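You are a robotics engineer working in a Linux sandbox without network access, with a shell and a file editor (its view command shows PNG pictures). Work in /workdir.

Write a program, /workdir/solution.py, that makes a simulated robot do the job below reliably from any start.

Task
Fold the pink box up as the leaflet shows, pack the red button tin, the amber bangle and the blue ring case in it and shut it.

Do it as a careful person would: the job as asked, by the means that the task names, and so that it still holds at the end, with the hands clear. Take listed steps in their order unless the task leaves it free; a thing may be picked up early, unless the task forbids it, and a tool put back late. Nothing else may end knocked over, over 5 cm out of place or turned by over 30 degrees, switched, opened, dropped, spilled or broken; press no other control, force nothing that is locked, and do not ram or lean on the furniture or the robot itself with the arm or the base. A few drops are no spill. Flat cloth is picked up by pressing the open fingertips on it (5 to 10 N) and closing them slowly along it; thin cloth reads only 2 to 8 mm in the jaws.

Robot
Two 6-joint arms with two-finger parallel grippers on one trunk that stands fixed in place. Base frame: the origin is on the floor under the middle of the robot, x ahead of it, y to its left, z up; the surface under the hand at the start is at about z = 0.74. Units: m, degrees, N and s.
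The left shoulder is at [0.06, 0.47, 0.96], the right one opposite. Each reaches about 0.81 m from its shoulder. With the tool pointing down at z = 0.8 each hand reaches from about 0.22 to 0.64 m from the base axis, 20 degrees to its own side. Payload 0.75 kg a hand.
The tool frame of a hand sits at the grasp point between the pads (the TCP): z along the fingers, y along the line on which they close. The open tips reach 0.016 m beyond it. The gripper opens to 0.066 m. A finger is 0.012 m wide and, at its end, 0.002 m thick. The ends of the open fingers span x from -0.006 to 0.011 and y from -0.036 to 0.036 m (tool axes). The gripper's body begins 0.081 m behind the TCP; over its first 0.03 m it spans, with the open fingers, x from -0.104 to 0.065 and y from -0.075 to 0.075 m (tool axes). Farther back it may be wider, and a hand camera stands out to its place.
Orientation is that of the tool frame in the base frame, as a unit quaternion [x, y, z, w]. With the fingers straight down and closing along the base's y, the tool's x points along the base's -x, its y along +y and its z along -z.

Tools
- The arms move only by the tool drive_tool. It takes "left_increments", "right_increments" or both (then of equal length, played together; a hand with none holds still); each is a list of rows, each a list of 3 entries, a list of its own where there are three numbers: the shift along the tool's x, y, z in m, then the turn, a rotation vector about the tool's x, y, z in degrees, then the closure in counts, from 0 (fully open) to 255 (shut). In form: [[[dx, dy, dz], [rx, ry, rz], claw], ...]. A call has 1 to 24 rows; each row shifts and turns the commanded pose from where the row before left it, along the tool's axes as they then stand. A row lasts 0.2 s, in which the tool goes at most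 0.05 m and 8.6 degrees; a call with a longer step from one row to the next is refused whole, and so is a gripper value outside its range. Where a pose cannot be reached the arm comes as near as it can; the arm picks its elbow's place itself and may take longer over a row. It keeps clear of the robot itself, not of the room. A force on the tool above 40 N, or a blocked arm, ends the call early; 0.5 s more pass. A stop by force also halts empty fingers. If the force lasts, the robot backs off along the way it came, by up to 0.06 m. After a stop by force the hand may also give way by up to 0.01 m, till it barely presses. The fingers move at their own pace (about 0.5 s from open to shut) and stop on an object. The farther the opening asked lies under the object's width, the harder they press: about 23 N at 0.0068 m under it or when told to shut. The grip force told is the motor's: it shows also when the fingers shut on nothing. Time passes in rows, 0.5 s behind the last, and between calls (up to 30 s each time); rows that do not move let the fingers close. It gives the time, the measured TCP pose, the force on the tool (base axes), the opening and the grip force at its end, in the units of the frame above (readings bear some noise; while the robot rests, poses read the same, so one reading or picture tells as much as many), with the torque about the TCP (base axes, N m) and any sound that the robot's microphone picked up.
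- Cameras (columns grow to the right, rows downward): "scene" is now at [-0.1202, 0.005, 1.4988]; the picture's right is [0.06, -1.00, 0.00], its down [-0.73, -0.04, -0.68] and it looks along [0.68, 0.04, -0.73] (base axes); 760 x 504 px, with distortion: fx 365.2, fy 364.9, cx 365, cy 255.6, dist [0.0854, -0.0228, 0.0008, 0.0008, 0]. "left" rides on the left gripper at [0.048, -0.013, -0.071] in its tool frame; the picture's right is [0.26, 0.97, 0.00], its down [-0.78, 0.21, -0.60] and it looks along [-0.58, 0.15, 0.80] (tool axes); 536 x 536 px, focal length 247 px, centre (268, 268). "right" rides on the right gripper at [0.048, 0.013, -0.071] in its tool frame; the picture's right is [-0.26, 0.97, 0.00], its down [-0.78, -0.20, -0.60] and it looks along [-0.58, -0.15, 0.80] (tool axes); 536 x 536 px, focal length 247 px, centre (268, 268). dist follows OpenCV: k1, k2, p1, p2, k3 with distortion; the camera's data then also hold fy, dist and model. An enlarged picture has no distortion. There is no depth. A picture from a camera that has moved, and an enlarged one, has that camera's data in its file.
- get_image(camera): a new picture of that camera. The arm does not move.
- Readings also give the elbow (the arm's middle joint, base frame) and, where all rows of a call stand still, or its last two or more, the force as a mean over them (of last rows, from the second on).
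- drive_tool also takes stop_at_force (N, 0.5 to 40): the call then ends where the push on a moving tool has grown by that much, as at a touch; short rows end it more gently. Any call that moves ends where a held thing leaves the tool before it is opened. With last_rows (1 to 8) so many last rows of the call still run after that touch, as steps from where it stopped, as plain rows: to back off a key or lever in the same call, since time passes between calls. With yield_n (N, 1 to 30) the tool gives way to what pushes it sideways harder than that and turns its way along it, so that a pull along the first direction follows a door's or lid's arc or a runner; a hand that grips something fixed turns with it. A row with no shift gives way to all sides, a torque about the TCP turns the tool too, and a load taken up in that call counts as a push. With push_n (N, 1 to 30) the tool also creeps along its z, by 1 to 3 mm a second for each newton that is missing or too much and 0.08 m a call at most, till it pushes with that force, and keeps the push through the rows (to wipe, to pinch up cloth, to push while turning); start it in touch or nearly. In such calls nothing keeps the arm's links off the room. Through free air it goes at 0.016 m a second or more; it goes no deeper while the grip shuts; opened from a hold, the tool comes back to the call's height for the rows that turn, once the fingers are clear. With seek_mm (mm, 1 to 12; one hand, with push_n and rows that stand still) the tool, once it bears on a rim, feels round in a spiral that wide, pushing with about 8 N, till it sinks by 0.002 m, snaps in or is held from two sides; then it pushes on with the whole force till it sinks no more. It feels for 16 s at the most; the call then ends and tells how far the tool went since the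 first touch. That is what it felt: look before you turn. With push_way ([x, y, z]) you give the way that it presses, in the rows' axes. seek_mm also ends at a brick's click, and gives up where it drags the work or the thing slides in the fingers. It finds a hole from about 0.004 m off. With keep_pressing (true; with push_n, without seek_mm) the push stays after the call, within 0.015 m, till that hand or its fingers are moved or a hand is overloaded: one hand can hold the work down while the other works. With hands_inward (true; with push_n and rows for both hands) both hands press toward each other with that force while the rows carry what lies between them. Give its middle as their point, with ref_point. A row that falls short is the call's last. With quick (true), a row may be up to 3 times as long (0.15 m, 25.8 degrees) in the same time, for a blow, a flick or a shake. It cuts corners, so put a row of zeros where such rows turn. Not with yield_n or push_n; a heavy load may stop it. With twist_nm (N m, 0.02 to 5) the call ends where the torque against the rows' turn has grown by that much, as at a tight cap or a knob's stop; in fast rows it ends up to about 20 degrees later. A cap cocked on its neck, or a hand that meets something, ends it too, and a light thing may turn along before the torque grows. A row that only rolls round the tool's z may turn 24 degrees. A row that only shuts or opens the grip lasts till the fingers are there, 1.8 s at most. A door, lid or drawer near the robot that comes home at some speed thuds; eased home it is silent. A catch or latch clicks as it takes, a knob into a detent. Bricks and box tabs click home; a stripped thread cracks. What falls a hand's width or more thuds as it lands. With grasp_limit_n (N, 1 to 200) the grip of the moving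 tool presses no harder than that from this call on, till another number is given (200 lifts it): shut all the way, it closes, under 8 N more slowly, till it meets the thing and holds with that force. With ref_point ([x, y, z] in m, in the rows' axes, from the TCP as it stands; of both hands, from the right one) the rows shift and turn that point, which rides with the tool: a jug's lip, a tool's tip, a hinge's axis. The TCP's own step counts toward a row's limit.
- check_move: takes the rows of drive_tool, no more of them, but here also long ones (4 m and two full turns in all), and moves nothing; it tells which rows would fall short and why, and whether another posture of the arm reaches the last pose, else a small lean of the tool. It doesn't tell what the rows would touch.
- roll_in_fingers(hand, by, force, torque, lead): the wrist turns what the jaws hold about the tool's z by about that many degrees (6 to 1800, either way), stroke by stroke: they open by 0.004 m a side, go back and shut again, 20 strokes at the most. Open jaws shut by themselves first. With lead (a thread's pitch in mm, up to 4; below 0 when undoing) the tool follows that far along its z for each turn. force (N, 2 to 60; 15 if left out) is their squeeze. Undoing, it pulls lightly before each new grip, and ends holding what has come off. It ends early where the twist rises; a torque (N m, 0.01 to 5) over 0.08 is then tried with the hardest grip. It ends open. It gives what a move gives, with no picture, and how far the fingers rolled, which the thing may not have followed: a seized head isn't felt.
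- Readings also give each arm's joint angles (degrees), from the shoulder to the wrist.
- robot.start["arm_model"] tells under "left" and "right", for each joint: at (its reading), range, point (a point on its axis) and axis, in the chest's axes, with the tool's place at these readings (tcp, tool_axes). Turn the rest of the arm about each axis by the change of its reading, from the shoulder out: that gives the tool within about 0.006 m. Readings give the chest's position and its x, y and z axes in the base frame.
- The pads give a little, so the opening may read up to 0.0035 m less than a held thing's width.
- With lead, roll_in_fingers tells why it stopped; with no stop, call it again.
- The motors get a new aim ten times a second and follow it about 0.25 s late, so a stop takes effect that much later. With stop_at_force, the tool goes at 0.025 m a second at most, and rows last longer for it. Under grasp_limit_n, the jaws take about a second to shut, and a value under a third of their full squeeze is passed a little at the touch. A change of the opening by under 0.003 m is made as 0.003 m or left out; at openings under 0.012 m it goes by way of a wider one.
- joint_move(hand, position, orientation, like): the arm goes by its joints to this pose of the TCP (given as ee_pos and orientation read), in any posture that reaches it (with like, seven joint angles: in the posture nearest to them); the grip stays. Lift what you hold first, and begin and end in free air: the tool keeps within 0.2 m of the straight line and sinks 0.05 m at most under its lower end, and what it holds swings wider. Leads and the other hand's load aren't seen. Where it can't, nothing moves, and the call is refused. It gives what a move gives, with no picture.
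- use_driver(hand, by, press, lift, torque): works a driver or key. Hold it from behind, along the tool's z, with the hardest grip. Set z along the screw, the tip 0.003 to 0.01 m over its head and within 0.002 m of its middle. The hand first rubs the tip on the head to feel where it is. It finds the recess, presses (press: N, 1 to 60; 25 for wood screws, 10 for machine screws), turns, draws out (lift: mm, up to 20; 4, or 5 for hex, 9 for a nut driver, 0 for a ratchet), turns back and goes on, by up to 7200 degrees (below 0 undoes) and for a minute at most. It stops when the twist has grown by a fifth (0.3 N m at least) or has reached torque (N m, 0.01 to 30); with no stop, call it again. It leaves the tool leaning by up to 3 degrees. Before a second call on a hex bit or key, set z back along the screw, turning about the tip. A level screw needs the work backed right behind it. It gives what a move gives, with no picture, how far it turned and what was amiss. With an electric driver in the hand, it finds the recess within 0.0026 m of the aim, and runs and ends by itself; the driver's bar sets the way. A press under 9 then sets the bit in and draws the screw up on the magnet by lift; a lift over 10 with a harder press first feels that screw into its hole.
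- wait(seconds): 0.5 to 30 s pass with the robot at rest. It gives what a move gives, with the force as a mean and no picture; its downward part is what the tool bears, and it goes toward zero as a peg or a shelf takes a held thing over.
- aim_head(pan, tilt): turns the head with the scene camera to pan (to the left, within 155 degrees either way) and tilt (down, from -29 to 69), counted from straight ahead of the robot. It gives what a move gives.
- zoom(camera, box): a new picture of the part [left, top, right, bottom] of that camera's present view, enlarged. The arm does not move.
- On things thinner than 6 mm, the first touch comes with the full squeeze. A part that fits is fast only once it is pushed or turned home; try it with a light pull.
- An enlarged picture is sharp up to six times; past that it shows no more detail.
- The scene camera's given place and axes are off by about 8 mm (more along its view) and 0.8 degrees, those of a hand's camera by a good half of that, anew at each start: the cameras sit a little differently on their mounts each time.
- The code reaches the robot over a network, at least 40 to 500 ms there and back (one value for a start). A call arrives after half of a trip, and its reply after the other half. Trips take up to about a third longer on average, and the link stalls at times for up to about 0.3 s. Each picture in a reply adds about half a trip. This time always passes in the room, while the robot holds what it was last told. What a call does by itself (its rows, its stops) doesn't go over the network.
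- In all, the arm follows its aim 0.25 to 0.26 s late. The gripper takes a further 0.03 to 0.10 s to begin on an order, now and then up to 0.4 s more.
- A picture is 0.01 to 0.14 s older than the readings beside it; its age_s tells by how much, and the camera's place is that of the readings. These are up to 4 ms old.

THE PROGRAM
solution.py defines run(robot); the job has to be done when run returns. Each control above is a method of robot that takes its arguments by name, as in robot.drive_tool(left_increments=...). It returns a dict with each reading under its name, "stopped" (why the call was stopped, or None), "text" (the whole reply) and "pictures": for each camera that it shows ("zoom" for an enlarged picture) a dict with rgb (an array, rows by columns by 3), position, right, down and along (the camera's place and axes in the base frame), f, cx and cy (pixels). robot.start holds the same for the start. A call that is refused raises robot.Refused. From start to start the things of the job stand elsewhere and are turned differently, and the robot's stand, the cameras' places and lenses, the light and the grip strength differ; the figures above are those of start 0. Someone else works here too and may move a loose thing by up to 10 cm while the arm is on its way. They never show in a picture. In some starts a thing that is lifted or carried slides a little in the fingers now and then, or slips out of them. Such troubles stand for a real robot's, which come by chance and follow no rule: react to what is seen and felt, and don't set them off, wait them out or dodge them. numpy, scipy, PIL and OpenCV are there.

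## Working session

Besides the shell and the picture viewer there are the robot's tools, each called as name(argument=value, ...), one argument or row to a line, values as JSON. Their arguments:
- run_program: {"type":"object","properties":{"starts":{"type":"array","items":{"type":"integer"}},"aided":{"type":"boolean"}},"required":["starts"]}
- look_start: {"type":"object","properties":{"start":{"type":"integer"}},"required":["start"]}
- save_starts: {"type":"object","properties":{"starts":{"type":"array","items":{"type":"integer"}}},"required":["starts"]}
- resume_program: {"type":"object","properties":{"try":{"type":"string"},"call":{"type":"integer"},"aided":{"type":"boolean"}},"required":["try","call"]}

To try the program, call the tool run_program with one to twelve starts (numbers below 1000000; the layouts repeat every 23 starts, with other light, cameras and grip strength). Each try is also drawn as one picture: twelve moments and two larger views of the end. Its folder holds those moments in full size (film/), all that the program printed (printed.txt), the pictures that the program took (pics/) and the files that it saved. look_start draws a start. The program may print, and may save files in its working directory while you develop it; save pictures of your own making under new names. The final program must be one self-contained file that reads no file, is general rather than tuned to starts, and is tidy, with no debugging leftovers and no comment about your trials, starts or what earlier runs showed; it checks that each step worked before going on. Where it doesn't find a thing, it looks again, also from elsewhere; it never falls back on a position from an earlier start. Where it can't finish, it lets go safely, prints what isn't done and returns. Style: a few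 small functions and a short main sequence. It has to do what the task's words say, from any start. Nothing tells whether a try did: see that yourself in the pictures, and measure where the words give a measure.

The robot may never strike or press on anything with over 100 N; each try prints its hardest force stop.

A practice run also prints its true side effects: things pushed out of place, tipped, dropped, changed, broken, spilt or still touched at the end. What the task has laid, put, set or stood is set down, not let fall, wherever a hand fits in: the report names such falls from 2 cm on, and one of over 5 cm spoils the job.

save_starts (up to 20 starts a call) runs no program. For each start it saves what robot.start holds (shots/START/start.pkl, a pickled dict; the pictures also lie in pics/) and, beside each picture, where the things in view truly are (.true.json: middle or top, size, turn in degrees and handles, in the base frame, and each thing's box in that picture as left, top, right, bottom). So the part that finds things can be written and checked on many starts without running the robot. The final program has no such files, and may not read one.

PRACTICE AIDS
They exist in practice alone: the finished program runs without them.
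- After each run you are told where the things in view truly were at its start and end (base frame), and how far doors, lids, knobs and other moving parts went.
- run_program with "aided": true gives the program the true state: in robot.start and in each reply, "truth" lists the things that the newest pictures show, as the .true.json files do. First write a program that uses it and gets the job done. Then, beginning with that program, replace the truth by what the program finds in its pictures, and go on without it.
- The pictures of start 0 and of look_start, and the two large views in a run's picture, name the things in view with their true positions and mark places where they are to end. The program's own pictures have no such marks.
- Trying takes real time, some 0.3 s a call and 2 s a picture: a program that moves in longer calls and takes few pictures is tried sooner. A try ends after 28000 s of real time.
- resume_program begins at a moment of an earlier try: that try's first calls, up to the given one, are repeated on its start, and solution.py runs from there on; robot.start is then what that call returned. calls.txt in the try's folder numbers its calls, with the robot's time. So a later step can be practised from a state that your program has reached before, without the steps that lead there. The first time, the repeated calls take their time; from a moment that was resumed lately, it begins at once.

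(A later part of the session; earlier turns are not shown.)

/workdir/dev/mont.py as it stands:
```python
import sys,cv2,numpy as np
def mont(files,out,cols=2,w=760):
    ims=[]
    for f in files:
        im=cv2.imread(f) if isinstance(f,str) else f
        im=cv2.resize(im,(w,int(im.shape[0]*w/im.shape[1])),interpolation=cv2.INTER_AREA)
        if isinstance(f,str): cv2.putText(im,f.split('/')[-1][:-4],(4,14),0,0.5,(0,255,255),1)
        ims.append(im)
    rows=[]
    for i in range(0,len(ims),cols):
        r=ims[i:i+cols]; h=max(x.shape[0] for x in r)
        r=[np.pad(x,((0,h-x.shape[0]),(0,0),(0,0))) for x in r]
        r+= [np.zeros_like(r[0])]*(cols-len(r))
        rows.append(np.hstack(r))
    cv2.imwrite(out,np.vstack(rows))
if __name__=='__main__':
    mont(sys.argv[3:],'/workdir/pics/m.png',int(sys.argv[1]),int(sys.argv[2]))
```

run_program(
  starts=[12,13,14,15,16,17],
)

```text
start 12: the program ran to its end; ended at 1917 s after 871 calls; force stops 0; side effects: none; picture: runs/104_start12/film.png
truly, at the start (base frame, m): pink box middle [0.359, -0.215, 0.741], turned 161.0 degrees; red button tin middle [0.544, 0.006, 0.749], turned 41.0 degrees; pink box inside top [0.359, -0.217, 0.742], turned 161.0 degrees; amber bangle middle [0.341, 0.12, 0.749], turned -77.0 degrees; blue ring case middle [0.456, 0.04, 0.752], turned -95.0 degrees; pink box left side middle [0.466, -0.251, 0.741], turned to -0.0 degrees (shut 90.0, open 0.0); pink box left back ear middle [0.433, -0.347, 0.741], turned to 0.0 degrees (shut 90.0, open 0.0); pink box left front ear middle [0.498, -0.154, 0.741], turned to -0.0 degrees (shut 90.0, open 0.0); pink box back wall middle [0.327, -0.312, 0.741], turned to -0.0 degrees (shut 90.0, open 0.0);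 pink box front wall middle [0.392, -0.119, 0.741], turned to -0.0 degrees (shut 90.0, open 0.0); pink box wall top middle [0.401, -0.091, 0.741], turned to -0.0 degrees (shut 90.0, open 0.0); box leaflet middle [0.695, -0.312, 0.873], turned -108.0 degrees; pink box left lid wing middle [0.392, -0.44, 0.741], turned to 0.0 degrees (shut 90.0, open 0.0); pink box inner wall middle [0.41, -0.064, 0.741], turned to -0.0 degrees (shut 90.0, open 0.0); pink box right side middle [0.252, -0.179, 0.741], turned to -0.0 degrees (shut 90.0, open 0.0); pink box lid middle [0.296, -0.404, 0.741], turned to -0.0 degrees (shut 90.0, open 0.0)
truly, at the end (base frame, m): pink box middle [0.362, -0.037, 0.741], turned 178.0 degrees; blue ring case middle [0.405, -0.017, 0.755], turned 178.0 degrees; small folded orange t-shirt middle [0.39, 0.335, 0.771], turned -89.0 degrees; small folded blue t-shirt middle [0.393, 0.34, 0.75], turned -91.0 degrees; pink box wall top middle [0.364, 0.036, 0.794], turned to 83.8 degrees (shut 90.0, open 0.0); pink box right front ear middle [0.307, 0.037, 0.768], turned to 89.6 degrees (shut 90.0, open 0.0); pink box right back ear middle [0.302, -0.109, 0.768], turned to 89.8 degrees (shut 90.0, open 0.0); pink box back wall middle [0.36, -0.113, 0.768], turned to 90.2 degrees (shut 90.0, open 0.0); pink box front wall middle [0.364, 0.038, 0.768], turned to 89.5 degrees (shut 90.0, open 0.0); pink box inner wall middle [0.364, 0.032, 0.769], turned to 95.4 degrees (shut 90.0, open 0.0); pink box lid flap middle [0.364, 0.029, 0.771], turned to 90.1 degrees (shut 90.0, open 0.0)
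truly, parts that move: pink box left side turns from 90 (shut) to 0 (open) degrees: -0 at the start, -0 to 145.8 on the way, 89.2 at the end; pink box left back ear turns from 90 (shut) to 0 (open) degrees: 0 at the start, -23.5 to 151 on the way, 89.8 at the end; pink box left front ear turns from 90 (shut) to 0 (open) degrees: -0 at the start, -23.5 to 149.3 on the way, 89.6 at the end; pink box back wall turns from 90 (shut) to 0 (open) degrees: -0 at the start, -0.8 to 90.5 on the way, 90.2 at the end; pink box front wall turns from 90 (shut) to 0 (open) degrees: -0 at the start, -2.9 to 90.5 on the way, 89.5 at the end; pink box wall top turns from 90 (shut) to 0 (open) degrees: -0 at the start, -0.1 to 98.7 on the way, 83.8 at the end; pink box left lid wing turns from 90 (shut) to 0 (open) degrees: 0 at the start, 0 to 157.5 on the way, 94.2 at the end; pink box inner wall turns from 90 (shut) to 0 (open) degrees: -0 at the start, -0 to 108.3 on the way, 95.4 at the end

start 13: the program ran to its end; ended at 2197 s after 904 calls; force stops 0; side effects: none; picture: runs/104_start13/film.png
truly, at the start (base frame, m): pink box middle [0.322, -0.185, 0.741], turned -177.0 degrees; red button tin middle [0.472, 0.143, 0.749], turned 7.0 degrees; pink box inside top [0.322, -0.186, 0.742], turned -177.0 degrees; amber bangle middle [0.301, 0.114, 0.749], turned -168.0 degrees; blue ring case middle [0.535, -0.043, 0.752], turned -177.0 degrees; pink box back wall middle [0.328, -0.286, 0.741], turned to -0.0 degrees (shut 90.0, open 0.0); pink box left back ear middle [0.44, -0.279, 0.741], turned to 0.0 degrees (shut 90.0, open 0.0); pink box left side middle [0.434, -0.178, 0.741], turned to -0.0 degrees (shut 90.0, open 0.0); pink box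 inner wall middle [0.313, -0.025, 0.741], turned to -0.0 degrees (shut 90.0, open 0.0); pink box right back ear middle [0.216, -0.292, 0.741], turned to 0.0 degrees (shut 90.0, open 0.0); pink box lid middle [0.334, -0.384, 0.741], turned to 0.0 degrees (shut 90.0, open 0.0); pink box right side middle [0.21, -0.191, 0.741], turned to -0.0 degrees (shut 90.0, open 0.0); pink box wall top middle [0.314, -0.054, 0.741], turned to -0.0 degrees (shut 90.0, open 0.0); pink box front wall middle [0.316, -0.083, 0.741], turned to -0.0 degrees (shut 90.0, open 0.0); pink box left lid wing middle [0.436, -0.381, 0.741], turned to 0.0 degrees (shut 90.0, open 0.0); pink box right lid wing middle [0.232, -0.393, 0.741], turned to 0.0 degrees (shut 90.0, open 0.0)
truly, at the end (base frame, m): pink box middle [0.355, -0.032, 0.741], turned 179.0 degrees; blue ring case middle [0.399, -0.014, 0.755], turned 177.0 degrees; small folded orange t-shirt middle [0.39, 0.335, 0.771], turned -89.0 degrees; small folded blue t-shirt middle [0.393, 0.339, 0.75], turned -91.0 degrees; pink box wall top middle [0.356, 0.041, 0.794], turned to 86.2 degrees (shut 90.0, open 0.0); pink box right front ear middle [0.299, 0.042, 0.768], turned to 89.6 degrees (shut 90.0, open 0.0); pink box front wall middle [0.356, 0.044, 0.768], turned to 89.5 degrees (shut 90.0, open 0.0); pink box right back ear middle [0.295, -0.104, 0.768], turned to 89.5 degrees (shut 90.0, open 0.0); pink box inner wall middle [0.356, 0.038, 0.768], turned to 93.0 degrees (shut 90.0, open 0.0); pink box lid flap middle [0.356, 0.034, 0.773], turned to 87.8 degrees (shut 90.0, open 0.0); pink box back wall middle [0.353, -0.108, 0.768], turned to 87.6 degrees (shut 90.0, open 0.0)
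truly, parts that move: pink box back wall turns from 90 (shut) to 0 (open) degrees: -0 at the start, -1 to 90.5 on the way, 87.6 at the end; pink box left back ear turns from 90 (shut) to 0 (open) degrees: 0 at the start, -25.2 to 150.7 on the way, 89.5 at the end; pink box left side turns from 90 (shut) to 0 (open) degrees: -0 at the start, -0 to 146.5 on the way, 89.7 at the end; pink box inner wall turns from 90 (shut) to 0 (open) degrees: -0 at the start, -0 to 108.4 on the way, 93 at the end; pink box right back ear turns from 90 (shut) to 0 (open) degrees: 0 at the start, -18.2 to 149.7 on the way, 89.5 at the end; pink box lid turns from 90 (shut) to 0 (open) degrees: 0 at the start, -0.4 to 92 on the way, 92 at the end; pink box right side turns from 90 (shut) to 0 (open) degrees: -0 at the start, -0 to 144.5 on the way, 89.7 at the end; pink box wall top turns from 90 (shut) to 0 (open) degrees: -0 at the start, -0.1 to 100.4 on the way, 86.2 at the end

start 14: the program ran to its end; ended at 2207 s after 966 calls; force stops 0; side effects: none; picture: runs/104_start14/film.png
truly, at the start (base frame, m): pink box middle [0.382, -0.146, 0.741], turned -161.0 degrees; red button tin middle [0.494, 0.078, 0.749], turned -101.0 degrees; pink box inside top [0.383, -0.148, 0.742], turned -161.0 degrees; amber bangle middle [0.23, 0.209, 0.749], turned -133.0 degrees; blue ring case middle [0.387, 0.107, 0.752], turned -29.0 degrees; pink box back wall middle [0.415, -0.243, 0.741], turned to -0.0 degrees (shut 90.0, open 0.0); pink box lid middle [0.446, -0.335, 0.741], turned to 0.0 degrees (shut 90.0, open 0.0); pink box left back ear middle [0.521, -0.206, 0.741], turned to 0.0 degrees (shut 90.0, open 0.0); pink box left lid wing middle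 [0.544, -0.305, 0.741], turned to 0.0 degrees (shut 90.0, open 0.0); pink box right back ear middle [0.308, -0.278, 0.741], turned to 0.0 degrees (shut 90.0, open 0.0); pink box left side middle [0.489, -0.11, 0.741], turned to -0.0 degrees (shut 90.0, open 0.0); pink box right lid wing middle [0.35, -0.371, 0.741], turned to 0.0 degrees (shut 90.0, open 0.0); pink box right side middle [0.276, -0.182, 0.741], turned to -0.0 degrees (shut 90.0, open 0.0); pink box lid flap middle [0.476, -0.423, 0.741], turned to 0.0 degrees (shut 90.0, open 0.0); pink box inner wall middle [0.331, 0.005, 0.741], turned to -0.0 degrees (shut 90.0, open 0.0); pink box front wall middle [0.349, -0.05, 0.741], turned to -0.0 degrees (shut 90.0, open 0.0)
truly, at the end (base frame, m): pink box middle [0.357, -0.035, 0.741], turned 179.0 degrees; red button tin middle [0.323, -0.017, 0.752], turned -101.0 degrees; amber bangle middle [0.365, -0.071, 0.751], turned -45.0 degrees; blue ring case middle [0.398, -0.017, 0.755], turned -1.0 degrees; small folded orange t-shirt middle [0.34, 0.385, 0.771], turned -89.0 degrees; small folded blue t-shirt middle [0.343, 0.389, 0.75], turned -91.0 degrees; pink box wall top middle [0.358, 0.038, 0.794], turned to 84.9 degrees (shut 90.0, open 0.0); pink box right front ear middle [0.301, 0.039, 0.768], turned to 89.6 degrees (shut 90.0, open 0.0); pink box right back ear middle [0.298, -0.107, 0.768], turned to 89.5 degrees (shut 90.0, open 0.0); pink box front wall middle [0.358, 0.041, 0.768], turned to 89.5 degrees (shut 90.0, open 0.0); pink box back wall middle [0.356, -0.112, 0.768], turned to 87.6 degrees (shut 90.0, open 0.0); pink box inner wall middle [0.358, 0.035, 0.768], turned to 94.3 degrees (shut 90.0, open 0.0); pink box lid flap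 middle [0.358, 0.031, 0.774], turned to 88.1 degrees (shut 90.0, open 0.0); pink box left back ear middle [0.414, -0.109, 0.768], turned to 89.5 degrees (shut 90.0, open 0.0)
truly, parts that move: pink box back wall turns from 90 (shut) to 0 (open) degrees: -0 at the start, -1.1 to 90.5 on the way, 87.6 at the end; pink box lid turns from 90 (shut) to 0 (open) degrees: 0 at the start, -0.3 to 91.6 on the way, 91.6 at the end; pink box left back ear turns from 90 (shut) to 0 (open) degrees: 0 at the start, -9.4 to 150.8 on the way, 89.5 at the end; pink box left lid wing turns from 90 (shut) to 0 (open) degrees: 0 at the start, 0 to 158.2 on the way, 94.7 at the end; pink box right back ear turns from 90 (shut) to 0 (open) degrees: 0 at the start, -11 to 149.7 on the way, 89.5 at the end; pink box left side turns from 90 (shut) to 0 (open) degrees: -0 at the start, -0 to 142.5 on the way, 89.6 at the end; pink box right lid wing turns from 90 (shut) to 0 (open) degrees: 0 at the start, -0.3 to 152.1 on the way, 90.7 at the end; pink box right side turns from 90 (shut) to 0 (open) degrees: -0 at the start, -0 to 139.2 on the way, 89.2 at the end

start 15: the program ran to its end; ended at 2364 s after 974 calls; force stops 0; side effects: none; picture: runs/104_start15/film.png
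truly, at the start (base frame, m): pink box middle [0.38, -0.132, 0.741], turned 167.0 degrees; red button tin middle [0.595, 0.032, 0.749], turned 124.0 degrees; pink box inside top [0.379, -0.133, 0.742], turned 167.0 degrees; amber bangle middle [0.411, 0.147, 0.749], turned -36.0 degrees; blue ring case middle [0.504, 0.115, 0.752], turned -79.0 degrees; small folded orange t-shirt middle [0.39, 0.335, 0.771], turned -89.0 degrees; small folded blue t-shirt middle [0.393, 0.339, 0.75], turned -91.0 degrees; pink box inner wall middle [0.416, 0.023, 0.741], turned to -0.0 degrees (shut 90.0, open 0.0); pink box wall top middle [0.41, -0.004, 0.741], turned to -0.0 degrees (shut 90.0, open 0.0); pink box right front ear middle [0.294, -0.007, 0.741], turned to -0.0 degrees (shut 90.0, open 0.0); pink box right side middle [0.27, -0.106, 0.741], turned to -0.0 degrees (shut 90.0, open 0.0); pink box right back ear middle [0.247, -0.205, 0.741], turned to 0.0 degrees (shut 90.0, open 0.0); pink box back wall middle [0.356, -0.231, 0.741], turned to -0.0 degrees (shut 90.0, open 0.0); pink box front wall middle [0.403, -0.033, 0.741], turned to -0.0 degrees (shut 90.0, open 0.0); pink box right lid wing middle [0.233, -0.306, 0.741], turned to 0.0 degrees (shut 90.0, open 0.0); pink box lid middle [0.334, -0.326, 0.741], turned to 0.0 degrees (shut 90.0, open 0.0)
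truly, at the end (base frame, m): pink box middle [0.365, -0.039, 0.741], turned 179.0 degrees; blue ring case middle [0.408, -0.018, 0.755], turned -92.0 degrees; small folded orange t-shirt middle [0.39, 0.335, 0.771], turned -89.0 degrees; small folded blue t-shirt middle [0.393, 0.339, 0.75], turned -91.0 degrees; pink box wall top middle [0.366, 0.034, 0.794], turned to 88.4 degrees (shut 90.0, open 0.0); pink box right front ear middle [0.309, 0.035, 0.767], turned to 89.6 degrees (shut 90.0, open 0.0); pink box right back ear middle [0.306, -0.111, 0.767], turned to 89.5 degrees (shut 90.0, open 0.0); pink box front wall middle [0.366, 0.037, 0.768], turned to 89.5 degrees (shut 90.0, open 0.0); pink box inner wall middle [0.366, 0.031, 0.768], turned to 90.8 degrees (shut 90.0, open 0.0); pink box back wall middle [0.364, -0.115, 0.768], turned to 87.7 degrees (shut 90.0, open 0.0); pink box lid flap middle [0.366, 0.027, 0.771], turned to 87.2 degrees (shut 90.0, open 0.0)
truly, parts that move: pink box inner wall turns from 90 (shut) to 0 (open) degrees: -0 at the start, -0 to 108.2 on the way, 90.8 at the end; pink box wall top turns from 90 (shut) to 0 (open) degrees: -0 at the start, -0.2 to 97.8 on the way, 88.4 at the end; pink box right front ear turns from 90 (shut) to 0 (open) degrees: -0 at the start, -15.8 to 149.6 on the way, 89.6 at the end; pink box right side turns from 90 (shut) to 0 (open) degrees: -0 at the start, -0 to 141.4 on the way, 89.8 at the end; pink box right back ear turns from 90 (shut) to 0 (open) degrees: 0 at the start, -15.7 to 149.6 on the way, 89.5 at the end; pink box back wall turns from 90 (shut) to 0 (open) degrees: -0 at the start, -1 to 90.5 on the way, 87.7 at the end; pink box front wall turns from 90 (shut) to 0 (open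) degrees: -0 at the start, -1.4 to 91 on the way, 89.5 at the end; pink box right lid wing turns from 90 (shut) to 0 (open) degrees: 0 at the start, 0 to 145.3 on the way, 88 at the end

start 16: the program ran to its end; ended at 1868 s after 774 calls; force stops 1, the hardest at 40 N; side effects: none; picture: runs/104_start16/film.png
truly, at the start (base frame, m): pink box middle [0.357, -0.002, 0.741], turned -144.0 degrees; red button tin middle [0.497, 0.362, 0.749], turned 167.0 degrees; pink box inside top [0.358, -0.003, 0.742], turned -144.0 degrees; amber bangle middle [0.545, 0.172, 0.749], turned 48.0 degrees; blue ring case middle [0.279, 0.245, 0.752], turned -180.0 degrees; small folded orange t-shirt middle [0.39, 0.535, 0.771], turned -89.0 degrees; small folded blue t-shirt middle [0.393, 0.539, 0.75], turned -91.0 degrees; pink box right side middle [0.266, -0.068, 0.741], turned to -0.0 degrees (shut 90.0, open 0.0); pink box right front ear middle [0.206, 0.015, 0.741], turned to -0.0 degrees (shut 90.0, open 0.0); pink box right back ear middle [0.326, -0.15, 0.741], turned to 0.0 degrees (shut 90.0, open 0.0); pink box front wall middle [0.297, 0.081, 0.741], turned to -0.0 degrees (shut 90.0, open 0.0); pink box back wall middle [0.417, -0.084, 0.741], turned to -0.0 degrees (shut 90.0, open 0.0); pink box wall top middle [0.28, 0.105, 0.741], turned to -0.0 degrees (shut 90.0, open 0.0); pink box inner wall middle [0.263, 0.128, 0.741], turned to -0.0 degrees (shut 90.0, open 0.0); pink box left front ear middle [0.388, 0.147, 0.741], turned to -0.0 degrees (shut 90.0, open 0.0); pink box left side middle [0.448, 0.065, 0.741], turned to -0.0 degrees (shut 90.0, open 0.0)
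truly, at the end (base frame, m): pink box middle [0.361, -0.001, 0.741], turned 179.0 degrees; red button tin middle [0.497, 0.362, 0.749], turned 167.0 degrees; pink box inside top [0.361, -0.002, 0.743], turned 179.0 degrees; amber bangle middle [0.545, 0.172, 0.749], turned 48.0 degrees; blue ring case middle [0.279, 0.245, 0.752], turned -180.0 degrees; pink box lid flap middle [0.354, -0.293, 0.741], turned to 0.1 degrees (shut 90.0, open 0.0); small folded orange t-shirt middle [0.39, 0.535, 0.771], turned -89.0 degrees; small folded blue t-shirt middle [0.393, 0.539, 0.75], turned -91.0 degrees; pink box right lid wing middle [0.274, -0.201, 0.761], turned to 89.7 degrees (shut 90.0, open 0.0); pink box lid middle [0.356, -0.2, 0.741], turned to 0.0 degrees (shut 90.0, open 0.0); pink box wall top middle [0.363, 0.072, 0.794], turned to 82.7 degrees (shut 90.0, open 0.0); pink box right front ear middle [0.306, 0.074, 0.768], turned to 89.6 degrees (shut 90.0, open 0.0); pink box front wall middle [0.363, 0.075, 0.768], turned to 89.5 degrees (shut 90.0, open 0.0); pink box inner wall middle [0.363, 0.069, 0.769], turned to 96.5 degrees (shut 90.0, open 0.0); pink box left lid wing middle [0.459, -0.206, 0.741], turned to 0.6 degrees (shut 90.0, open 0.0); pink box left front ear middle [0.42, 0.071, 0.767], turned to 89.6 degrees (shut 90.0, open 0.0)
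truly, parts that move: pink box right side turns from 90 (shut) to 0 (open) degrees: -0 at the start, -0 to 144.5 on the way, 89.3 at the end; pink box right front ear turns from 90 (shut) to 0 (open) degrees: -0 at the start, -17.9 to 150.4 on the way, 89.6 at the end; pink box right back ear turns from 90 (shut) to 0 (open) degrees: 0 at the start, -17.8 to 149.3 on the way, 85.2 at the end; pink box front wall turns from 90 (shut) to 0 (open) degrees: -0 at the start, -2.1 to 90.5 on the way, 89.5 at the end; pink box back wall turns from 90 (shut) to 0 (open) degrees: -0 at the start, -1.1 to 0.6 on the way, -0 at the end; pink box wall top turns from 90 (shut) to 0 (open) degrees: -0 at the start, -0.1 to 100.2 on the way, 82.7 at the end; pink box inner wall turns from 90 (shut) to 0 (open) degrees: -0 at the start, -0 to 108.5 on the way, 96.5 at the end; pink box left front ear turns from 90 (shut) to 0 (open) degrees: -0 at the start, -29.3 to 149.5 on the way, 89.6 at the end
Stopped because the far wing panel does not stay up. Not done: the wings and the flap, packing, shutting the lid.

start 17: the program ran to its end; ended at 2168 s after 944 calls; force stops 0; side effects: none; picture: runs/104_start17/film.png
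truly, at the start (base frame, m): pink box middle [0.401, -0.121, 0.741], turned 176.0 degrees; red button tin middle [0.338, 0.163, 0.749], turned 22.0 degrees; pink box inside top [0.4, -0.123, 0.742], turned 176.0 degrees; amber bangle middle [0.605, 0.168, 0.749], turned -179.0 degrees; blue ring case middle [0.49, 0.206, 0.752], turned -151.0 degrees; pink box right side middle [0.288, -0.114, 0.741], turned to -0.0 degrees (shut 90.0, open 0.0); pink box right back ear middle [0.282, -0.215, 0.741], turned to 0.0 degrees (shut 90.0, open 0.0); pink box back wall middle [0.394, -0.223, 0.741], turned to -0.0 degrees (shut 90.0, open 0.0); small folded orange t-shirt middle [0.39, 0.435, 0.771], turned -89.0 degrees; pink box right front ear middle [0.295, -0.012, 0.741], turned to -0.0 degrees (shut 90.0, open 0.0); pink box inner wall middle [0.411, 0.038, 0.741], turned to -0.0 degrees (shut 90.0, open 0.0); pink box front wall middle [0.407, -0.019, 0.741], turned to -0.0 degrees (shut 90.0, open 0.0); small folded blue t-shirt middle [0.393, 0.44, 0.75], turned -91.0 degrees; pink box right lid wing middle [0.285, -0.317, 0.741], turned to 0.0 degrees (shut 90.0, open 0.0); pink box wall top middle [0.409, 0.01, 0.741], turned to -0.0 degrees (shut 90.0, open 0.0); pink box lid middle [0.387, -0.32, 0.741], turned to 0.0 degrees (shut 90.0, open 0.0)
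truly, at the end (base frame, m): pink box middle [0.36, -0.035, 0.741], turned 179.0 degrees; blue ring case middle [0.405, -0.018, 0.755], turned 179.0 degrees; small folded orange t-shirt middle [0.39, 0.435, 0.771], turned -89.0 degrees; small folded blue t-shirt middle [0.393, 0.44, 0.75], turned -91.0 degrees; pink box wall top middle [0.361, 0.038, 0.794], turned to 87.2 degrees (shut 90.0, open 0.0); pink box right front ear middle [0.304, 0.039, 0.768], turned to 89.6 degrees (shut 90.0, open 0.0); pink box front wall middle [0.361, 0.041, 0.768], turned to 89.5 degrees (shut 90.0, open 0.0); pink box right back ear middle [0.301, -0.107, 0.768], turned to 89.5 degrees (shut 90.0, open 0.0); pink box inner wall middle [0.361, 0.035, 0.768], turned to 92.0 degrees (shut 90.0, open 0.0); pink box lid flap middle [0.361, 0.031, 0.77], turned to 86.7 degrees (shut 90.0, open 0.0); pink box back wall middle [0.358, -0.112, 0.768], turned to 87.7 degrees (shut 90.0, open 0.0)
truly, parts that move: pink box right side turns from 90 (shut) to 0 (open) degrees: -0 at the start, -0 to 145.2 on the way, 89.7 at the end; pink box right back ear turns from 90 (shut) to 0 (open) degrees: 0 at the start, -18.6 to 149 on the way, 89.5 at the end; pink box back wall turns from 90 (shut) to 0 (open) degrees: -0 at the start, -2.5 to 90.5 on the way, 87.7 at the end; pink box right front ear turns from 90 (shut) to 0 (open) degrees: -0 at the start, -18.6 to 150.7 on the way, 89.6 at the end; pink box inner wall turns from 90 (shut) to 0 (open) degrees: -0 at the start, -0 to 108.8 on the way, 92 at the end; pink box front wall turns from 90 (shut) to 0 (open) degrees: -0 at the start, -2 to 90.7 on the way, 89.5 at the end; pink box right lid wing turns from 90 (shut) to 0 (open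) degrees: 0 at the start, 0 to 151.8 on the way, 90.7 at the end; pink box wall top turns from 90 (shut) to 0 (open) degrees: -0 at the start, -0.1 to 100.4 on the way, 87.2 at the end
```

```bash
cd /workdir && python3 dev/mont.py 3 480 $(for s in 12 13 14 15 16 17; do ls runs/104_start$s/pics/*_zoom.png | sort -V | tail -1; done); for f in runs/10[13]_start*/log.txt runs/097*/log.txt; do echo "$(echo $f | cut -c6-16) far: $(grep -o '<far -\?[0-9]*/-\?[0-9]*> at' $f | sed 's/.*\///; s/> at//' | head -9 | tr '\n' ' ') | nW: $(grep -o '<nW -\?[0-9]*/-\?[0-9]*> at' $f | sed 's/.*\///; s/> at//' | head -9| tr '\n' ' ') | fW: $(grep -o '<fW -\?[0-9]*/-\?[0-9]*> at' $f | sed 's/.*\///; s/> at//' | tr '\n' ' ')"; done
```

```text
101_start31 far: 0 26 54 80 88 88 89 89  | nW: 0 26 53 82 90  | fW: 0 11 45 96 
101_start32 far: 0 27 47 87 86 87 88  | nW: 0 26 57 90  | fW: 0 9 42 95 
101_start48 far: 0 29 46 88 88 89 89  | nW: 0 26 52 90  | fW: 0 10 41 94 
101_start49 far: 0 16 37 78 88 88 89 89  | nW: 0 28 50 91  | fW: 0 11 34 94 
101_start50 far: 0 10 28 46 85 84 85 85  | nW: 0 24 45 87  | fW: 0 10 42 95 
101_start51 far: 0 10 34 86 85 86 86  | nW: 1 23 45 91  | fW: 0 6 39 95 
101_start52 far: 0 9 34 84 88 87 88 88  | nW: 0 28 28 56 90  | fW: 0 8 41 94 
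101_start53 far: 0 7 30 83 88 87 88 88  | nW: 0 18 42 89  | fW: 0 9 39 94 
103_start54 far: 0 6 30 84 87 86 87 88  | nW: 0 30 90  | fW: 0 0 3 32 94 
103_start55 far: 0 25 55 86 86 86 87  | nW: 0 9 37 91  | fW: 0 14 42 95 
103_start56 far: 0 8 34 86 86 86 87  | nW: 0 7 24 57 90  | fW: 0 7 39 94 
103_start57 far: 0 10 32 82 87 87 87 88  | nW: 0 27 49 91  | fW: 0 11 38 94 
103_start69 far: 0 15 38 75 86 86 87 87  | nW: 0 6 33 90  | fW: 0 13 43 94 
103_start70 far: 0 8 34 87 86 88 88  | nW: 0 28 51 92  | fW: 0 6 27 48 94 
103_start74 far: 0 8 34 77 86 86 86 87  | nW: 0 0 8 31 88  | fW: 0 9 42 94 
103_start76 far: 0 22 45 85 84 85 85  | nW: 0 27 62 91  | fW: 0 6 38 89 
097_start26 far: 0 0 16 37 84 84 88 87 88  | nW: 0 23 45 80 81 82 88  | fW: 0 18 53 53 95 
097_start30 far: 0 12 36 84 85 84 85 85  | nW: 0 0 27 54 90  | fW: 0 8 38 93 
097_start31 far: 0 16 37 80 85 85 85 86  | nW: 0 0 0 0 0 0 0 0 0  | fW: 
097_start32 far: 0 3 3 24 50 87 86 87 88  | nW: 0 23 23 23 23 23 23 22 22  | fW: 
097_start33 far: 0 9 34 82 86 85 86 86  | nW: 0 28 54 89  | fW: 0 6 36 92 
097_start34 far: 0 7 33 81 85 85 85 86  | nW: 0 27 51 90  | fW: 0 5 36 93 
097_start46 far: 0 10 36 78 84 87 86 87 88  | nW: 0 22 46 90  | fW: 0 9 39 93 
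097_start47 far: 0 14 34 86 85 86 86  | nW: 0 0 27 52 91  | fW: 0 12 40 93 
```

View /workdir/pics/m.png

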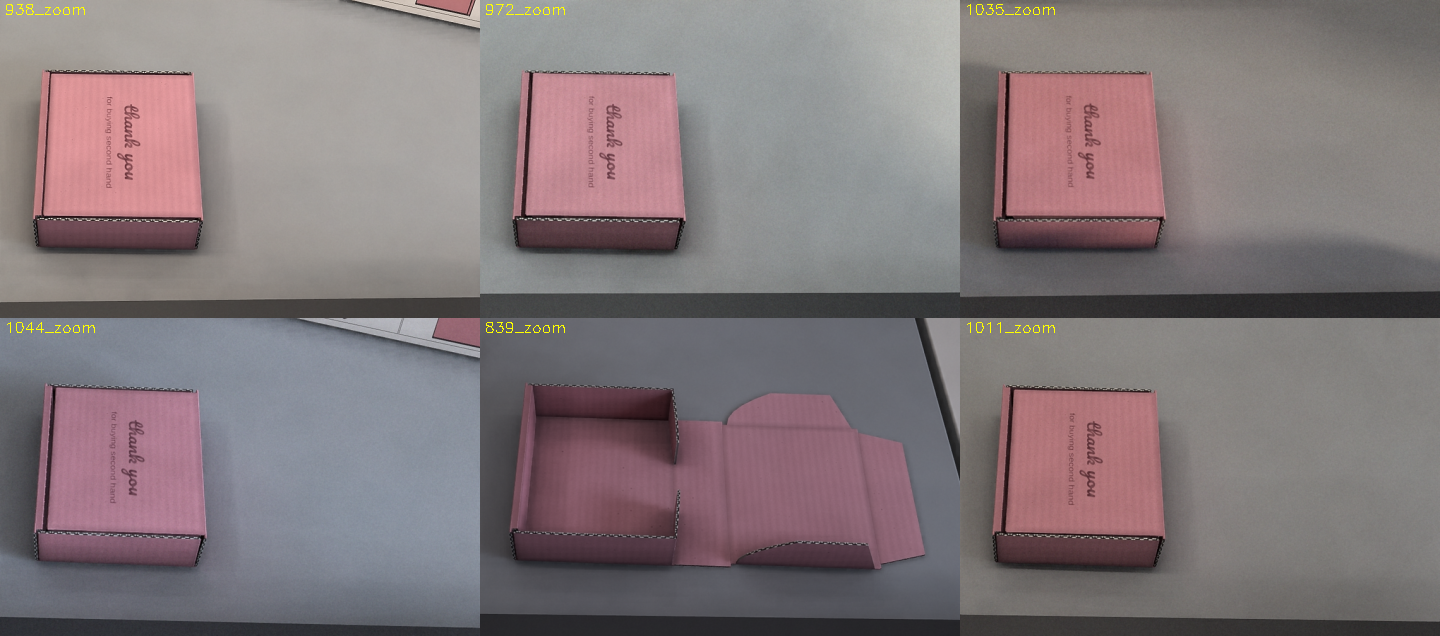

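```bash
cd /workdir && cat src/e_fold.py
```

```text
# ---------------------------------------------------------------- sliding the box about

# Where, and with what axes, the left hand holds the box down while the right one works on a side wall or on the lid.
BACKING = {"near": (mm(58, 167, 2), aim(30, -95, 150)), "far": (mm(-58, 167, 2), aim(35, -92, 90)),
           "lid": (mm(0, 70.5, 54.5), aim(46, -90, 0))}


def leaning(hand, point, closing, least=0):
    """Tool axes in the base frame that lean away from the shoulder just enough to reach a point."""
    d = point - shoulder(hand)
    for lean in range(least, 42, 3):
        axes = aim(lean, np.degrees(np.arctan2(d[1], d[0])), closing)
        if joints_for(hand, (point - axes @ TIP, axes))[1] > 0.025:
            break
    return axes


def slide(g, goal, force=12):
    """Press a fingertip of each hand on the flat card and slide the box to (x, y, yaw)."""
    start = g.belief.place
    count = int(np.abs((goal - start) * [1, 1, 0.3]).max() / 0.008) + 2
    boxes = [standing(start + t * (goal - start)) for t in np.linspace(0, 1, count)]
    ways, tips = {}, {}
    for hand, along in zip(HANDS, (155, -155)):
        spot = min((mm(across, along, 2) for across in (0, -55, 55)),
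                   key=lambda spot: max(abs(put(box, spot)[0] - 0.37) for box in boxes))
        points = [put(box, spot) for box in boxes]
        axes = leaning(hand, max(points, key=lambda p: np.linalg.norm(p - shoulder(hand))), 90)
        tips[hand] = lowest(axes, 0)
        ways[hand] = [(p - axes @ tips[hand], axes) for p in points]
        g.travel(hand, (ways[hand][0][0] + 0.008 * Z, axes), 0)
    g.drive({hand: g.plan(hand, way[:1], -force * Z, tips[hand]) for hand, way in ways.items()})
    plans = {}
    for hand, way in ways.items():
        d, level = way[-1][0] - way[0][0], (put(g.tool(hand), tips[hand])[2] - TABLE - 0.002) * Z
        push = force * (0.3 * d / max(np.linalg.norm(d), 0.005) - Z)
        plans[hand] = g.plan(hand, [(p + level, R) for p, R in way], push, tips[hand])
    g.drive(plans, rest=2)
    g.drive({hand: g.plan(hand, [g.tool(hand), (g.tool(hand)[0] + 0.03 * Z, g.tool(hand)[1])]) for hand in HANDS})
    g.belief.x[Belief.BOX] = goal


def take_edge(g, hand, pose, wide=0.034):
    """Come down astride the top edge of a standing panel and grip it."""
    g.travel(hand, (pose[0] - 0.035 * pose[1][:, 2], pose[1]), wide, height=0.09)
    g.settle(hand, [pose], within=0.002)
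    g.grip(hand, 0, grasp_limit_n=15, rest=6)


def leave_edge(g, hand, wide=0.02):
    g.grip(hand, wide, grasp_limit_n=200, rest=2)
    g.shift(hand, -0.04 * g.arms[hand].pose[1][:, 2])


def carry(g, wall, goal):
    """Grip a standing wall and slide the box to (x, y, yaw) by it; tells which hand holds it."""
    hand, spot, along = {"far": ("right", mm(118, 0, 0), 90), "near": ("right", mm(-118, 0, 0), 90),
                         "front": ("left", mm(0, 110, 3), 0)}[wall]
    top = put(panel_poses(g.belief.angles)[wall], spot)
    start = g.belief.place
    boxes = [standing(start + t * (goal - start)) for t in np.linspace(0, 1, 5)]
    grips = [aim(lean, along, along + turn) for lean in (0, 15, 30) for turn in (90, -90)]
    way = max(([comp(box, (top - axes @ TIP, axes)) for box in boxes] for axes in grips),
              key=lambda way: min(comfort(hand, way), 10))
    take_edge(g, hand, way[0])
    g.settle(hand, way[1:], within=0.002, step=0.012, turn=3)
    g.belief.x[Belief.BOX] = goal
    return hand


def bring(g, x, y):
    """Bring the box to a place, square to the robot."""
    def there():
        off = g.belief.place - goal
        return np.hypot(off[0], off[1]) < 0.012 and abs(off[2]) < np.radians(4)

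    def shove():
        angles, place = g.belief.angles, g.belief.place
        walls = [wall for wall in ("near", "far") if angles[wall] > 62]
        if angles["back"] > 12 or angles["inner"] > 80 and place[1] > 0.08:
            walls = ["front"]
        if walls:
            leave_edge(g, carry(g, walls[-1] if min(x, place[0]) < 0.335 else walls[0], goal), 0.034)
        else:
            slide(g, goal)

    goal = np.array([x, y, 0.0])
    if not there():
        g.until(lambda: g.survey() and there(), shove, "the box does not slide", tries=6)


def hold(g, hand, spot, axes, force=12):
    """Press the card down with the shut fingers, and stay."""
    tip = lowest(axes, 0)
    g.travel(hand, g.at(spot + 0.008 * Z, axes, tip), 0)
    g.move(hand, [g.at(spot, axes, tip)], push=-force * Z, point=tip, step=0.003)
    g.say("hold", hand, tip)
    if g.where(hand, tip)[2] > spot[2] + 0.005:
        raise Trouble("the hand does not get down on the card")


def let_go(g, hand, rise=0.07):
    g.move(hand, [g.tool(hand)], rest=0)
    g.shift(hand, rise * Z)


# ---------------------------------------------------------------- folding a flat panel up


class Pinch:
    """One hand astride a crease: one finger presses beside it, the other takes the panel up by its edge."""

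    def __init__(self, g, hand, name, along, width, side):
        self.g, self.hand, self.width, self.side = g, hand, width, side
        self.backing = BACKING.get(name, BACKING["lid"])
        _, at, self.out, _ = PANELS[name]
        self.crease = at + along * abs(np.cross(Z, self.out))
        self.foot, self.opening, self.tilt, self.flat, self.height = self.crease, OPEN, 0, -2.2, 0.002
        self.extra = 0

    def pose(self, tilt, opening=OPEN, lift=0.0):
        axes = rot(np.cross(self.out, Z), tilt) @ frame(-Z, self.side * self.out)
        lift += self.height + 0.0021 * max(np.sin(np.radians(tilt)), 0)
        return self.g.at(self.foot + lift * Z, axes, pad(-self.side, opening))

    def press(self, tilts, widths, force=None, turn=2, **options):
        """Go through these tilts and openings about the pressing finger; a slanting tip presses less, or it digs in."""
        g, hand = self.g, self.hand
        force = force or np.interp(tilts[-1], (15, 40), (21, 16))
        if g.move(hand, list(map(self.pose, tilts, widths)), push=-(force + self.extra) * Z,
                  point=pad(-self.side, widths[-1]), turn=turn, **options):
            self.extra = np.clip(self.extra + 0.8 * (force - g.force(hand)[2]), -8, 8)
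        self.tilt, self.opening = tilts[-1], g.opening(hand)
        self.foot = g.where(hand, pad(-self.side, self.opening)) * [1, 1, 0]

    def meet_edge(self):
        """Learn the tilt that has one finger on the card and one on the table, and slide that one up to the edge."""
        def feel(inward, down):
            pose = self.pose(self.flat - 4, wide, 0.004)
            g.move(hand, [(pose[0] + 0.001 * inward * ahead, pose[1])], push=-down * Z + min(inward, 3) * ahead,
                   point=outer, step=0.002, rest=2)
            g.say("felt", hand, outer)
            return g.where(hand, outer)

        g, hand, wide = self.g, self.hand, self.opening
        outer, ahead = pad(self.side, wide), g.belief.box()[1] @ -self.out
        table = feel(0, 6)[2]
        self.press([2], [wide], 18)
        self.height = g.where(hand, pad(-self.side, wide))[2]
        self.flat = 2 + np.degrees((table - g.where(hand, outer)[2]) / wide)
        inward, down = 0, 3
        for _ in range(10):
            if (feel(inward, down) - self.crease) @ self.out < self.width - 0.003 or inward > 20:
                break
            if inward and g.force(hand)[2] > 9:  # the tip has wedged itself on the table
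                down -= 0.12 * g.force(hand)[2] - 0.6
            else:
                inward = max(inward + 4, 10)
        self.foot = g.where(hand, pad(-self.side, wide)) * [1, 1, 0]

    def shut(self, tilt, least, ahead=0.0, squeeze=9, turn=2):
        """Close the jaws a step about the pressing finger; tells how far they went."""
        before, self.g.arms[self.hand].opening = self.opening, max(self.opening - 0.013, least)
        self.press([tilt], [max(before - ahead, least)], turn=turn, grasp_limit_n=squeeze, rest=2)
        self.g.say(f" b{tilt:.1f} x{self.extra:.0f}", self.hand, pad(self.side, self.opening))
        return before - self.opening

    def bite(self, gap):
        """Close on the edge of a flat panel, and set the outer finger hard on the table to take it as low as can be."""
        self.shut(self.flat, gap, 0, 12)
        self.g.arms[self.hand].opening = self.opening - 0.004
        self.press([self.flat - 1.5], [self.opening], grasp_limit_n=9, rest=2)
        self.shut(self.flat, gap)

    def lift(self, gap):
        """Hold the edge by friction and tilt the hand, for as long as the edge stays on the finger."""
        for tilt in (self.tilt + 2, self.tilt + 6, 12, 21, 30, 38, 46):
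            if self.shut(tilt, gap, 0, *((9, 2) if tilt < 15 else (7, 3))) > 0.0105:
                return
        self.g.call("wait", seconds=6)

    def wipe(self, gap, angle, goal):
        """Let the edge slide up the closing finger and bend the panel over with it; tells whether it would slide."""
        most = min(goal - 90, 46)
        tilts, across = np.linspace(self.tilt, most, 7), np.radians(np.linspace(max(angle, 57), 90, 7))
        last = gap * np.sin(np.radians(goal)) / np.sin(np.radians(goal - most))
        tilts, widths = [*tilts, most], [*(gap * np.cos(np.radians(tilts)) + self.width * np.cos(across) + 0.001), last]
        self.g.arms[self.hand].opening = self.opening
        for part in (slice(0, 1), slice(1, 3), slice(3, 5), slice(5, 7), slice(7, 8)):
            self.press(tilts[part], widths[part], turn=3, openings=widths[part], grasp_limit_n=12, rest=3)
            self.g.say(f"wiped x{self.extra:.0f}", self.hand, pad(self.side, self.opening))
            if self.opening > widths[part][-1] + 0.006:
                break
        self.g.call("wait", seconds=8)
        return self.tilt > 5

    def release(self):
        """Open and stand the hand up before it rises; card may cling to a slanting tip, so the box is held down."""
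        g, hand, slanting = self.g, self.hand, self.tilt > 25
        if slanting:
            with suppress(Trouble):
                hold(g, "left", *self.backing)
        g.say("held")
        for _ in range(3):
            self.extra, self.opening = 0, g.opening(hand)
            with suppress(Trouble):
                self.press([self.tilt], [self.opening], 8, rest=0)
                g.arms[hand].opening = min(self.opening + 0.004, OPEN)
                self.press([self.tilt], [OPEN], 8, openings=[OPEN], grasp_limit_n=200, rest=2)
                self.press([min(self.tilt, 20)], [OPEN], 8, turn=4)
                break
        g.shift(hand, 0.065 * Z)
        if slanting:
            g.park(hand)
            let_go(g, "left")

    def stroke(self, angle, goal):
        """Bend the panel on from the angle at which it rests, and let it go."""
        g, hand, flat = self.g, self.hand, angle < 5
        span = self.width * np.cos(np.radians(angle)) + (0 if flat else 0.004 + angle / 15000)
        gap = min(OPEN - span, 0.018 if flat else 0.024)
        self.foot, self.opening = self.crease - (gap - 0.005 * flat) * self.out, min(gap + span, OPEN)
        g.travel(hand, self.pose(-2, self.opening, 0.065), self.opening)
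        g.settle(hand, [self.pose(-6 if flat else -1.5, self.opening, 0.01)])
        with suppress(Trouble):
            if flat:
                self.meet_edge()
            self.press([self.flat + min(angle / 5, 3)], [self.opening], step=0.002)
            if flat:
                self.bite(gap)
            elif angle < 30:
                self.shut(self.tilt, gap, 0.004)
            if angle < 30 or not self.wipe(gap, angle, goal):
                self.lift(gap)
        self.release()


def fold_up(g, name, place, along, width, side, goal, least):
    """Bend a panel up to `goal`, stroke by stroke, until it rests at `least` degrees or stays just short of that."""
    def stands():
        seen.append(g.survey({name: (0, 110)})[name])
        return seen[-1] >= least or min(seen[-3:]) >= least - 5

    def stroke():
        bring(g, *place)
        Pinch(g, "right", name, along, width, side).stroke(max(g.belief.angles[name], 0), goal)

    seen = [0]
    bring(g, *place)
    g.until(stands, stroke, f"the {name} panel does not stay up", tries=9)


def fold_side_walls(g):
    fold_up(g, "far", (0.34, -0.15), -0.02, 0.052, -1, 154, 84)
    fold_up(g, "near", (0.4, -0.15), -0.02, 0.052, 1, 154, 84)


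def fold_wings_and_flap(g):
    """The wings have to stand square to go in; the flap has to spring out, so that it holds the lid shut."""
    fold_up(g, "near wing", (0.402, -0.01), -0.214, 0.0443, 1, 160, 88)
    fold_up(g, "far wing", (0.35, -0.01), -0.214, 0.0443, -1, 160, 87)
    fold_up(g, "flap", (0.35, -0.01), 0, 0.0443, -1, 108, 45)


# ---------------------------------------------------------------- ears


def fold_ear(g, wall, end, goal=150, radius=0.036):
    """Grip the ear by its top edge, turn it well past square about its crease and let it come back."""
    s, e = (1 if wall == "far" else -1), (1 if end == "front" else -1)
    name = f"{wall} {end} ear"

    def pose(angle, flip):
        way = rot(Z, s * e * angle) @ (e * Y)
        return g.at(mm(s * 86.3, e * 72.7, 36) + radius * way, frame(-Z, flip * np.cross(Z, way)))

    turns = np.linspace(g.belief.angles[name], goal, 12)
    flip = max((1, -1), key=lambda flip: comfort("right", [pose(angle, flip) for angle in turns]))
    first = pose(turns[0], flip)
    spot = put(panel_poses(g.belief.angles)[name], mm(s * 124, e * 72.7, 0) + e * radius * Y)
    take_edge(g, "right", g.at(spot * [1, 1, 0] + 0.036 * Z, g.belief.box()[1].T @ first[1]))
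    g.say("gripped", "right")
    g.move("right", [pose(angle, flip) for angle in turns], rest=2)
    g.say("turned", "right")
    g.call("wait", seconds=5)
    g.move("right", [pose(angle, flip) for angle in np.linspace(goal, 85, 5)], rest=0)
    leave_edge(g, "right")
    g.belief.expect(name, 85, 5)


def fold_ears(g, wall, x):
    """Fold both ears of a side wall while the left hand holds the blank down."""
    def open_ends(angles):
        return [end for end in ("back", "front") if angles[f"{wall} {end} ear"] < 72]

    def fold():
        bring(g, x, -0.15)
        hold(g, "left", *BACKING[wall])
        fold_ear(g, wall, open_ends(g.belief.angles)[0])
        let_go(g, "left")

    folds = {f"{wall} back ear": (-24, 110), f"{wall} front ear": (-24, 110), wall: (70, 100)}
    g.until(lambda: not open_ends(g.survey(folds)), fold, f"the {wall} ears do not stay in", tries=6)


def fold_all_ears(g):
    fold_ears(g, "near", 0.395)
    fold_ears(g, "far", 0.33)
```

```bash
cd /workdir && cat dev/mk.sh dev/sum.sh dev/part.sh dev/felt.py; ls dev; ls runs | tail -30
```

```text
#!/bin/bash
cat /workdir/src/[a-y]_*.py /workdir/dev/debug.py - > /workdir/solution.py
#!/bin/bash
# sum.sh n: marks, troubles and stops of the last n runs
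cd /workdir; for d in $(ls -d runs/* | tail -${1:-1}); do echo "## $d: $(grep '== mark after' $d/log.txt | sed 's/== mark after \([0-9]\).* call \([0-9]*\).*/\1@\2/' | tr '\n' ' ')"; grep -e TROUBLE -e STOP -e thud -e 'Trouble:' -e Error $d/log.txt | grep -v 'left the tool' | sed 's/stopped in row//; s/the force on the tool passed its limit//; s/(the readings.*//; s/ box\[.*//' | cut -c1-110 | head -${2:-12}; done
#!/bin/bash
# part.sh from to [run]: the log between two calls
cd /workdir; d=${3:-$(ls -d runs/* | tail -1)}
awk -v a=$1 -v b=$2 '{n=($1=="STOP"||$1=="TEXT")?$2:$1} n+0>=a && n+0<=b' $d/log.txt | grep -v -e felt -e slid -e pressed | cut -c1-125
import re,glob,sys
rows=[]
for f in sorted(sum([glob.glob(a+'/log.txt') for a in sys.argv[1:]],[])):
    L=open(f).read().split('\n'); i=0
    while i<len(L):
        if ' felt ' in L[i]:
            seq=[]
            while ' felt ' in L[i]:
                m=re.search(r'r \[([^\]]*)\] F\[([^\]]*)\]',L[i]); seq.append(([float(x) for x in m[1].split()],[float(x) for x in m[2].split()])); i+=1
            j=i
            while j<len(L) and not(' measured ' in L[j]): j+=1
            res=re.search(r'<(\S+) -?\d+/(-?\d+)>',L[j]) if j<len(L) else None
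            if res: rows.append((res[1],f[5:-8].replace('_start','/'),seq,int(res[2])))
        else: i+=1
for name in ('far','near','nW','fW','flap'):
    print('##',name)
    for n,f,seq,res in rows:
        if n!=name: continue
        k=1 if n=='flap' else 0
        if f=='097/31' and n=='nW' and res==0 and 'skip' in globals(): continue
        if f=='097/31' and n=='nW': skip=1
        print(f'{f:7s} {res:3d} F0={seq[0][1][2]:3.0f} ',' '.join(f"[{abs(p[k]):.0f} {p[2]-seq[0][0][2]:+.1f} {F[k]:.0f}/{F[2]:.0f}]" for p,F in seq[1:]))
R.pkl
brief.sh
c5.pkl
cling.py
debug.py
env.py
felt.py
final.py
fitgeo.py
fitstats.py
geo.py
kin.py
last.sh
m.sh
mk.sh
mont.py
old
part.sh
rect.py
refit.py
state.pkl
state_front.pkl
sub.py
sum.sh
t1.py
t10.py
t11.py
t12.py
t13.py
t14.py
t15.py
t16.py
t17.py
t18.py
t19.py
t2.py
t20.py
t21.py
t3.py
t4.py
t5.py
t6.py
t7.py
t8.py
t9.py
trial.py
097_start33
097_start34
097_start46
097_start47
098_start32
099_start32
100_start32
101_start31
101_start32
101_start48
101_start49
101_start50
101_start51
101_start52
101_start53
102_start53
103_start54
103_start55
103_start56
103_start57
103_start69
103_start70
103_start74
103_start76
104_start12
104_start13
104_start14
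104_start15
104_start16
104_start17
```

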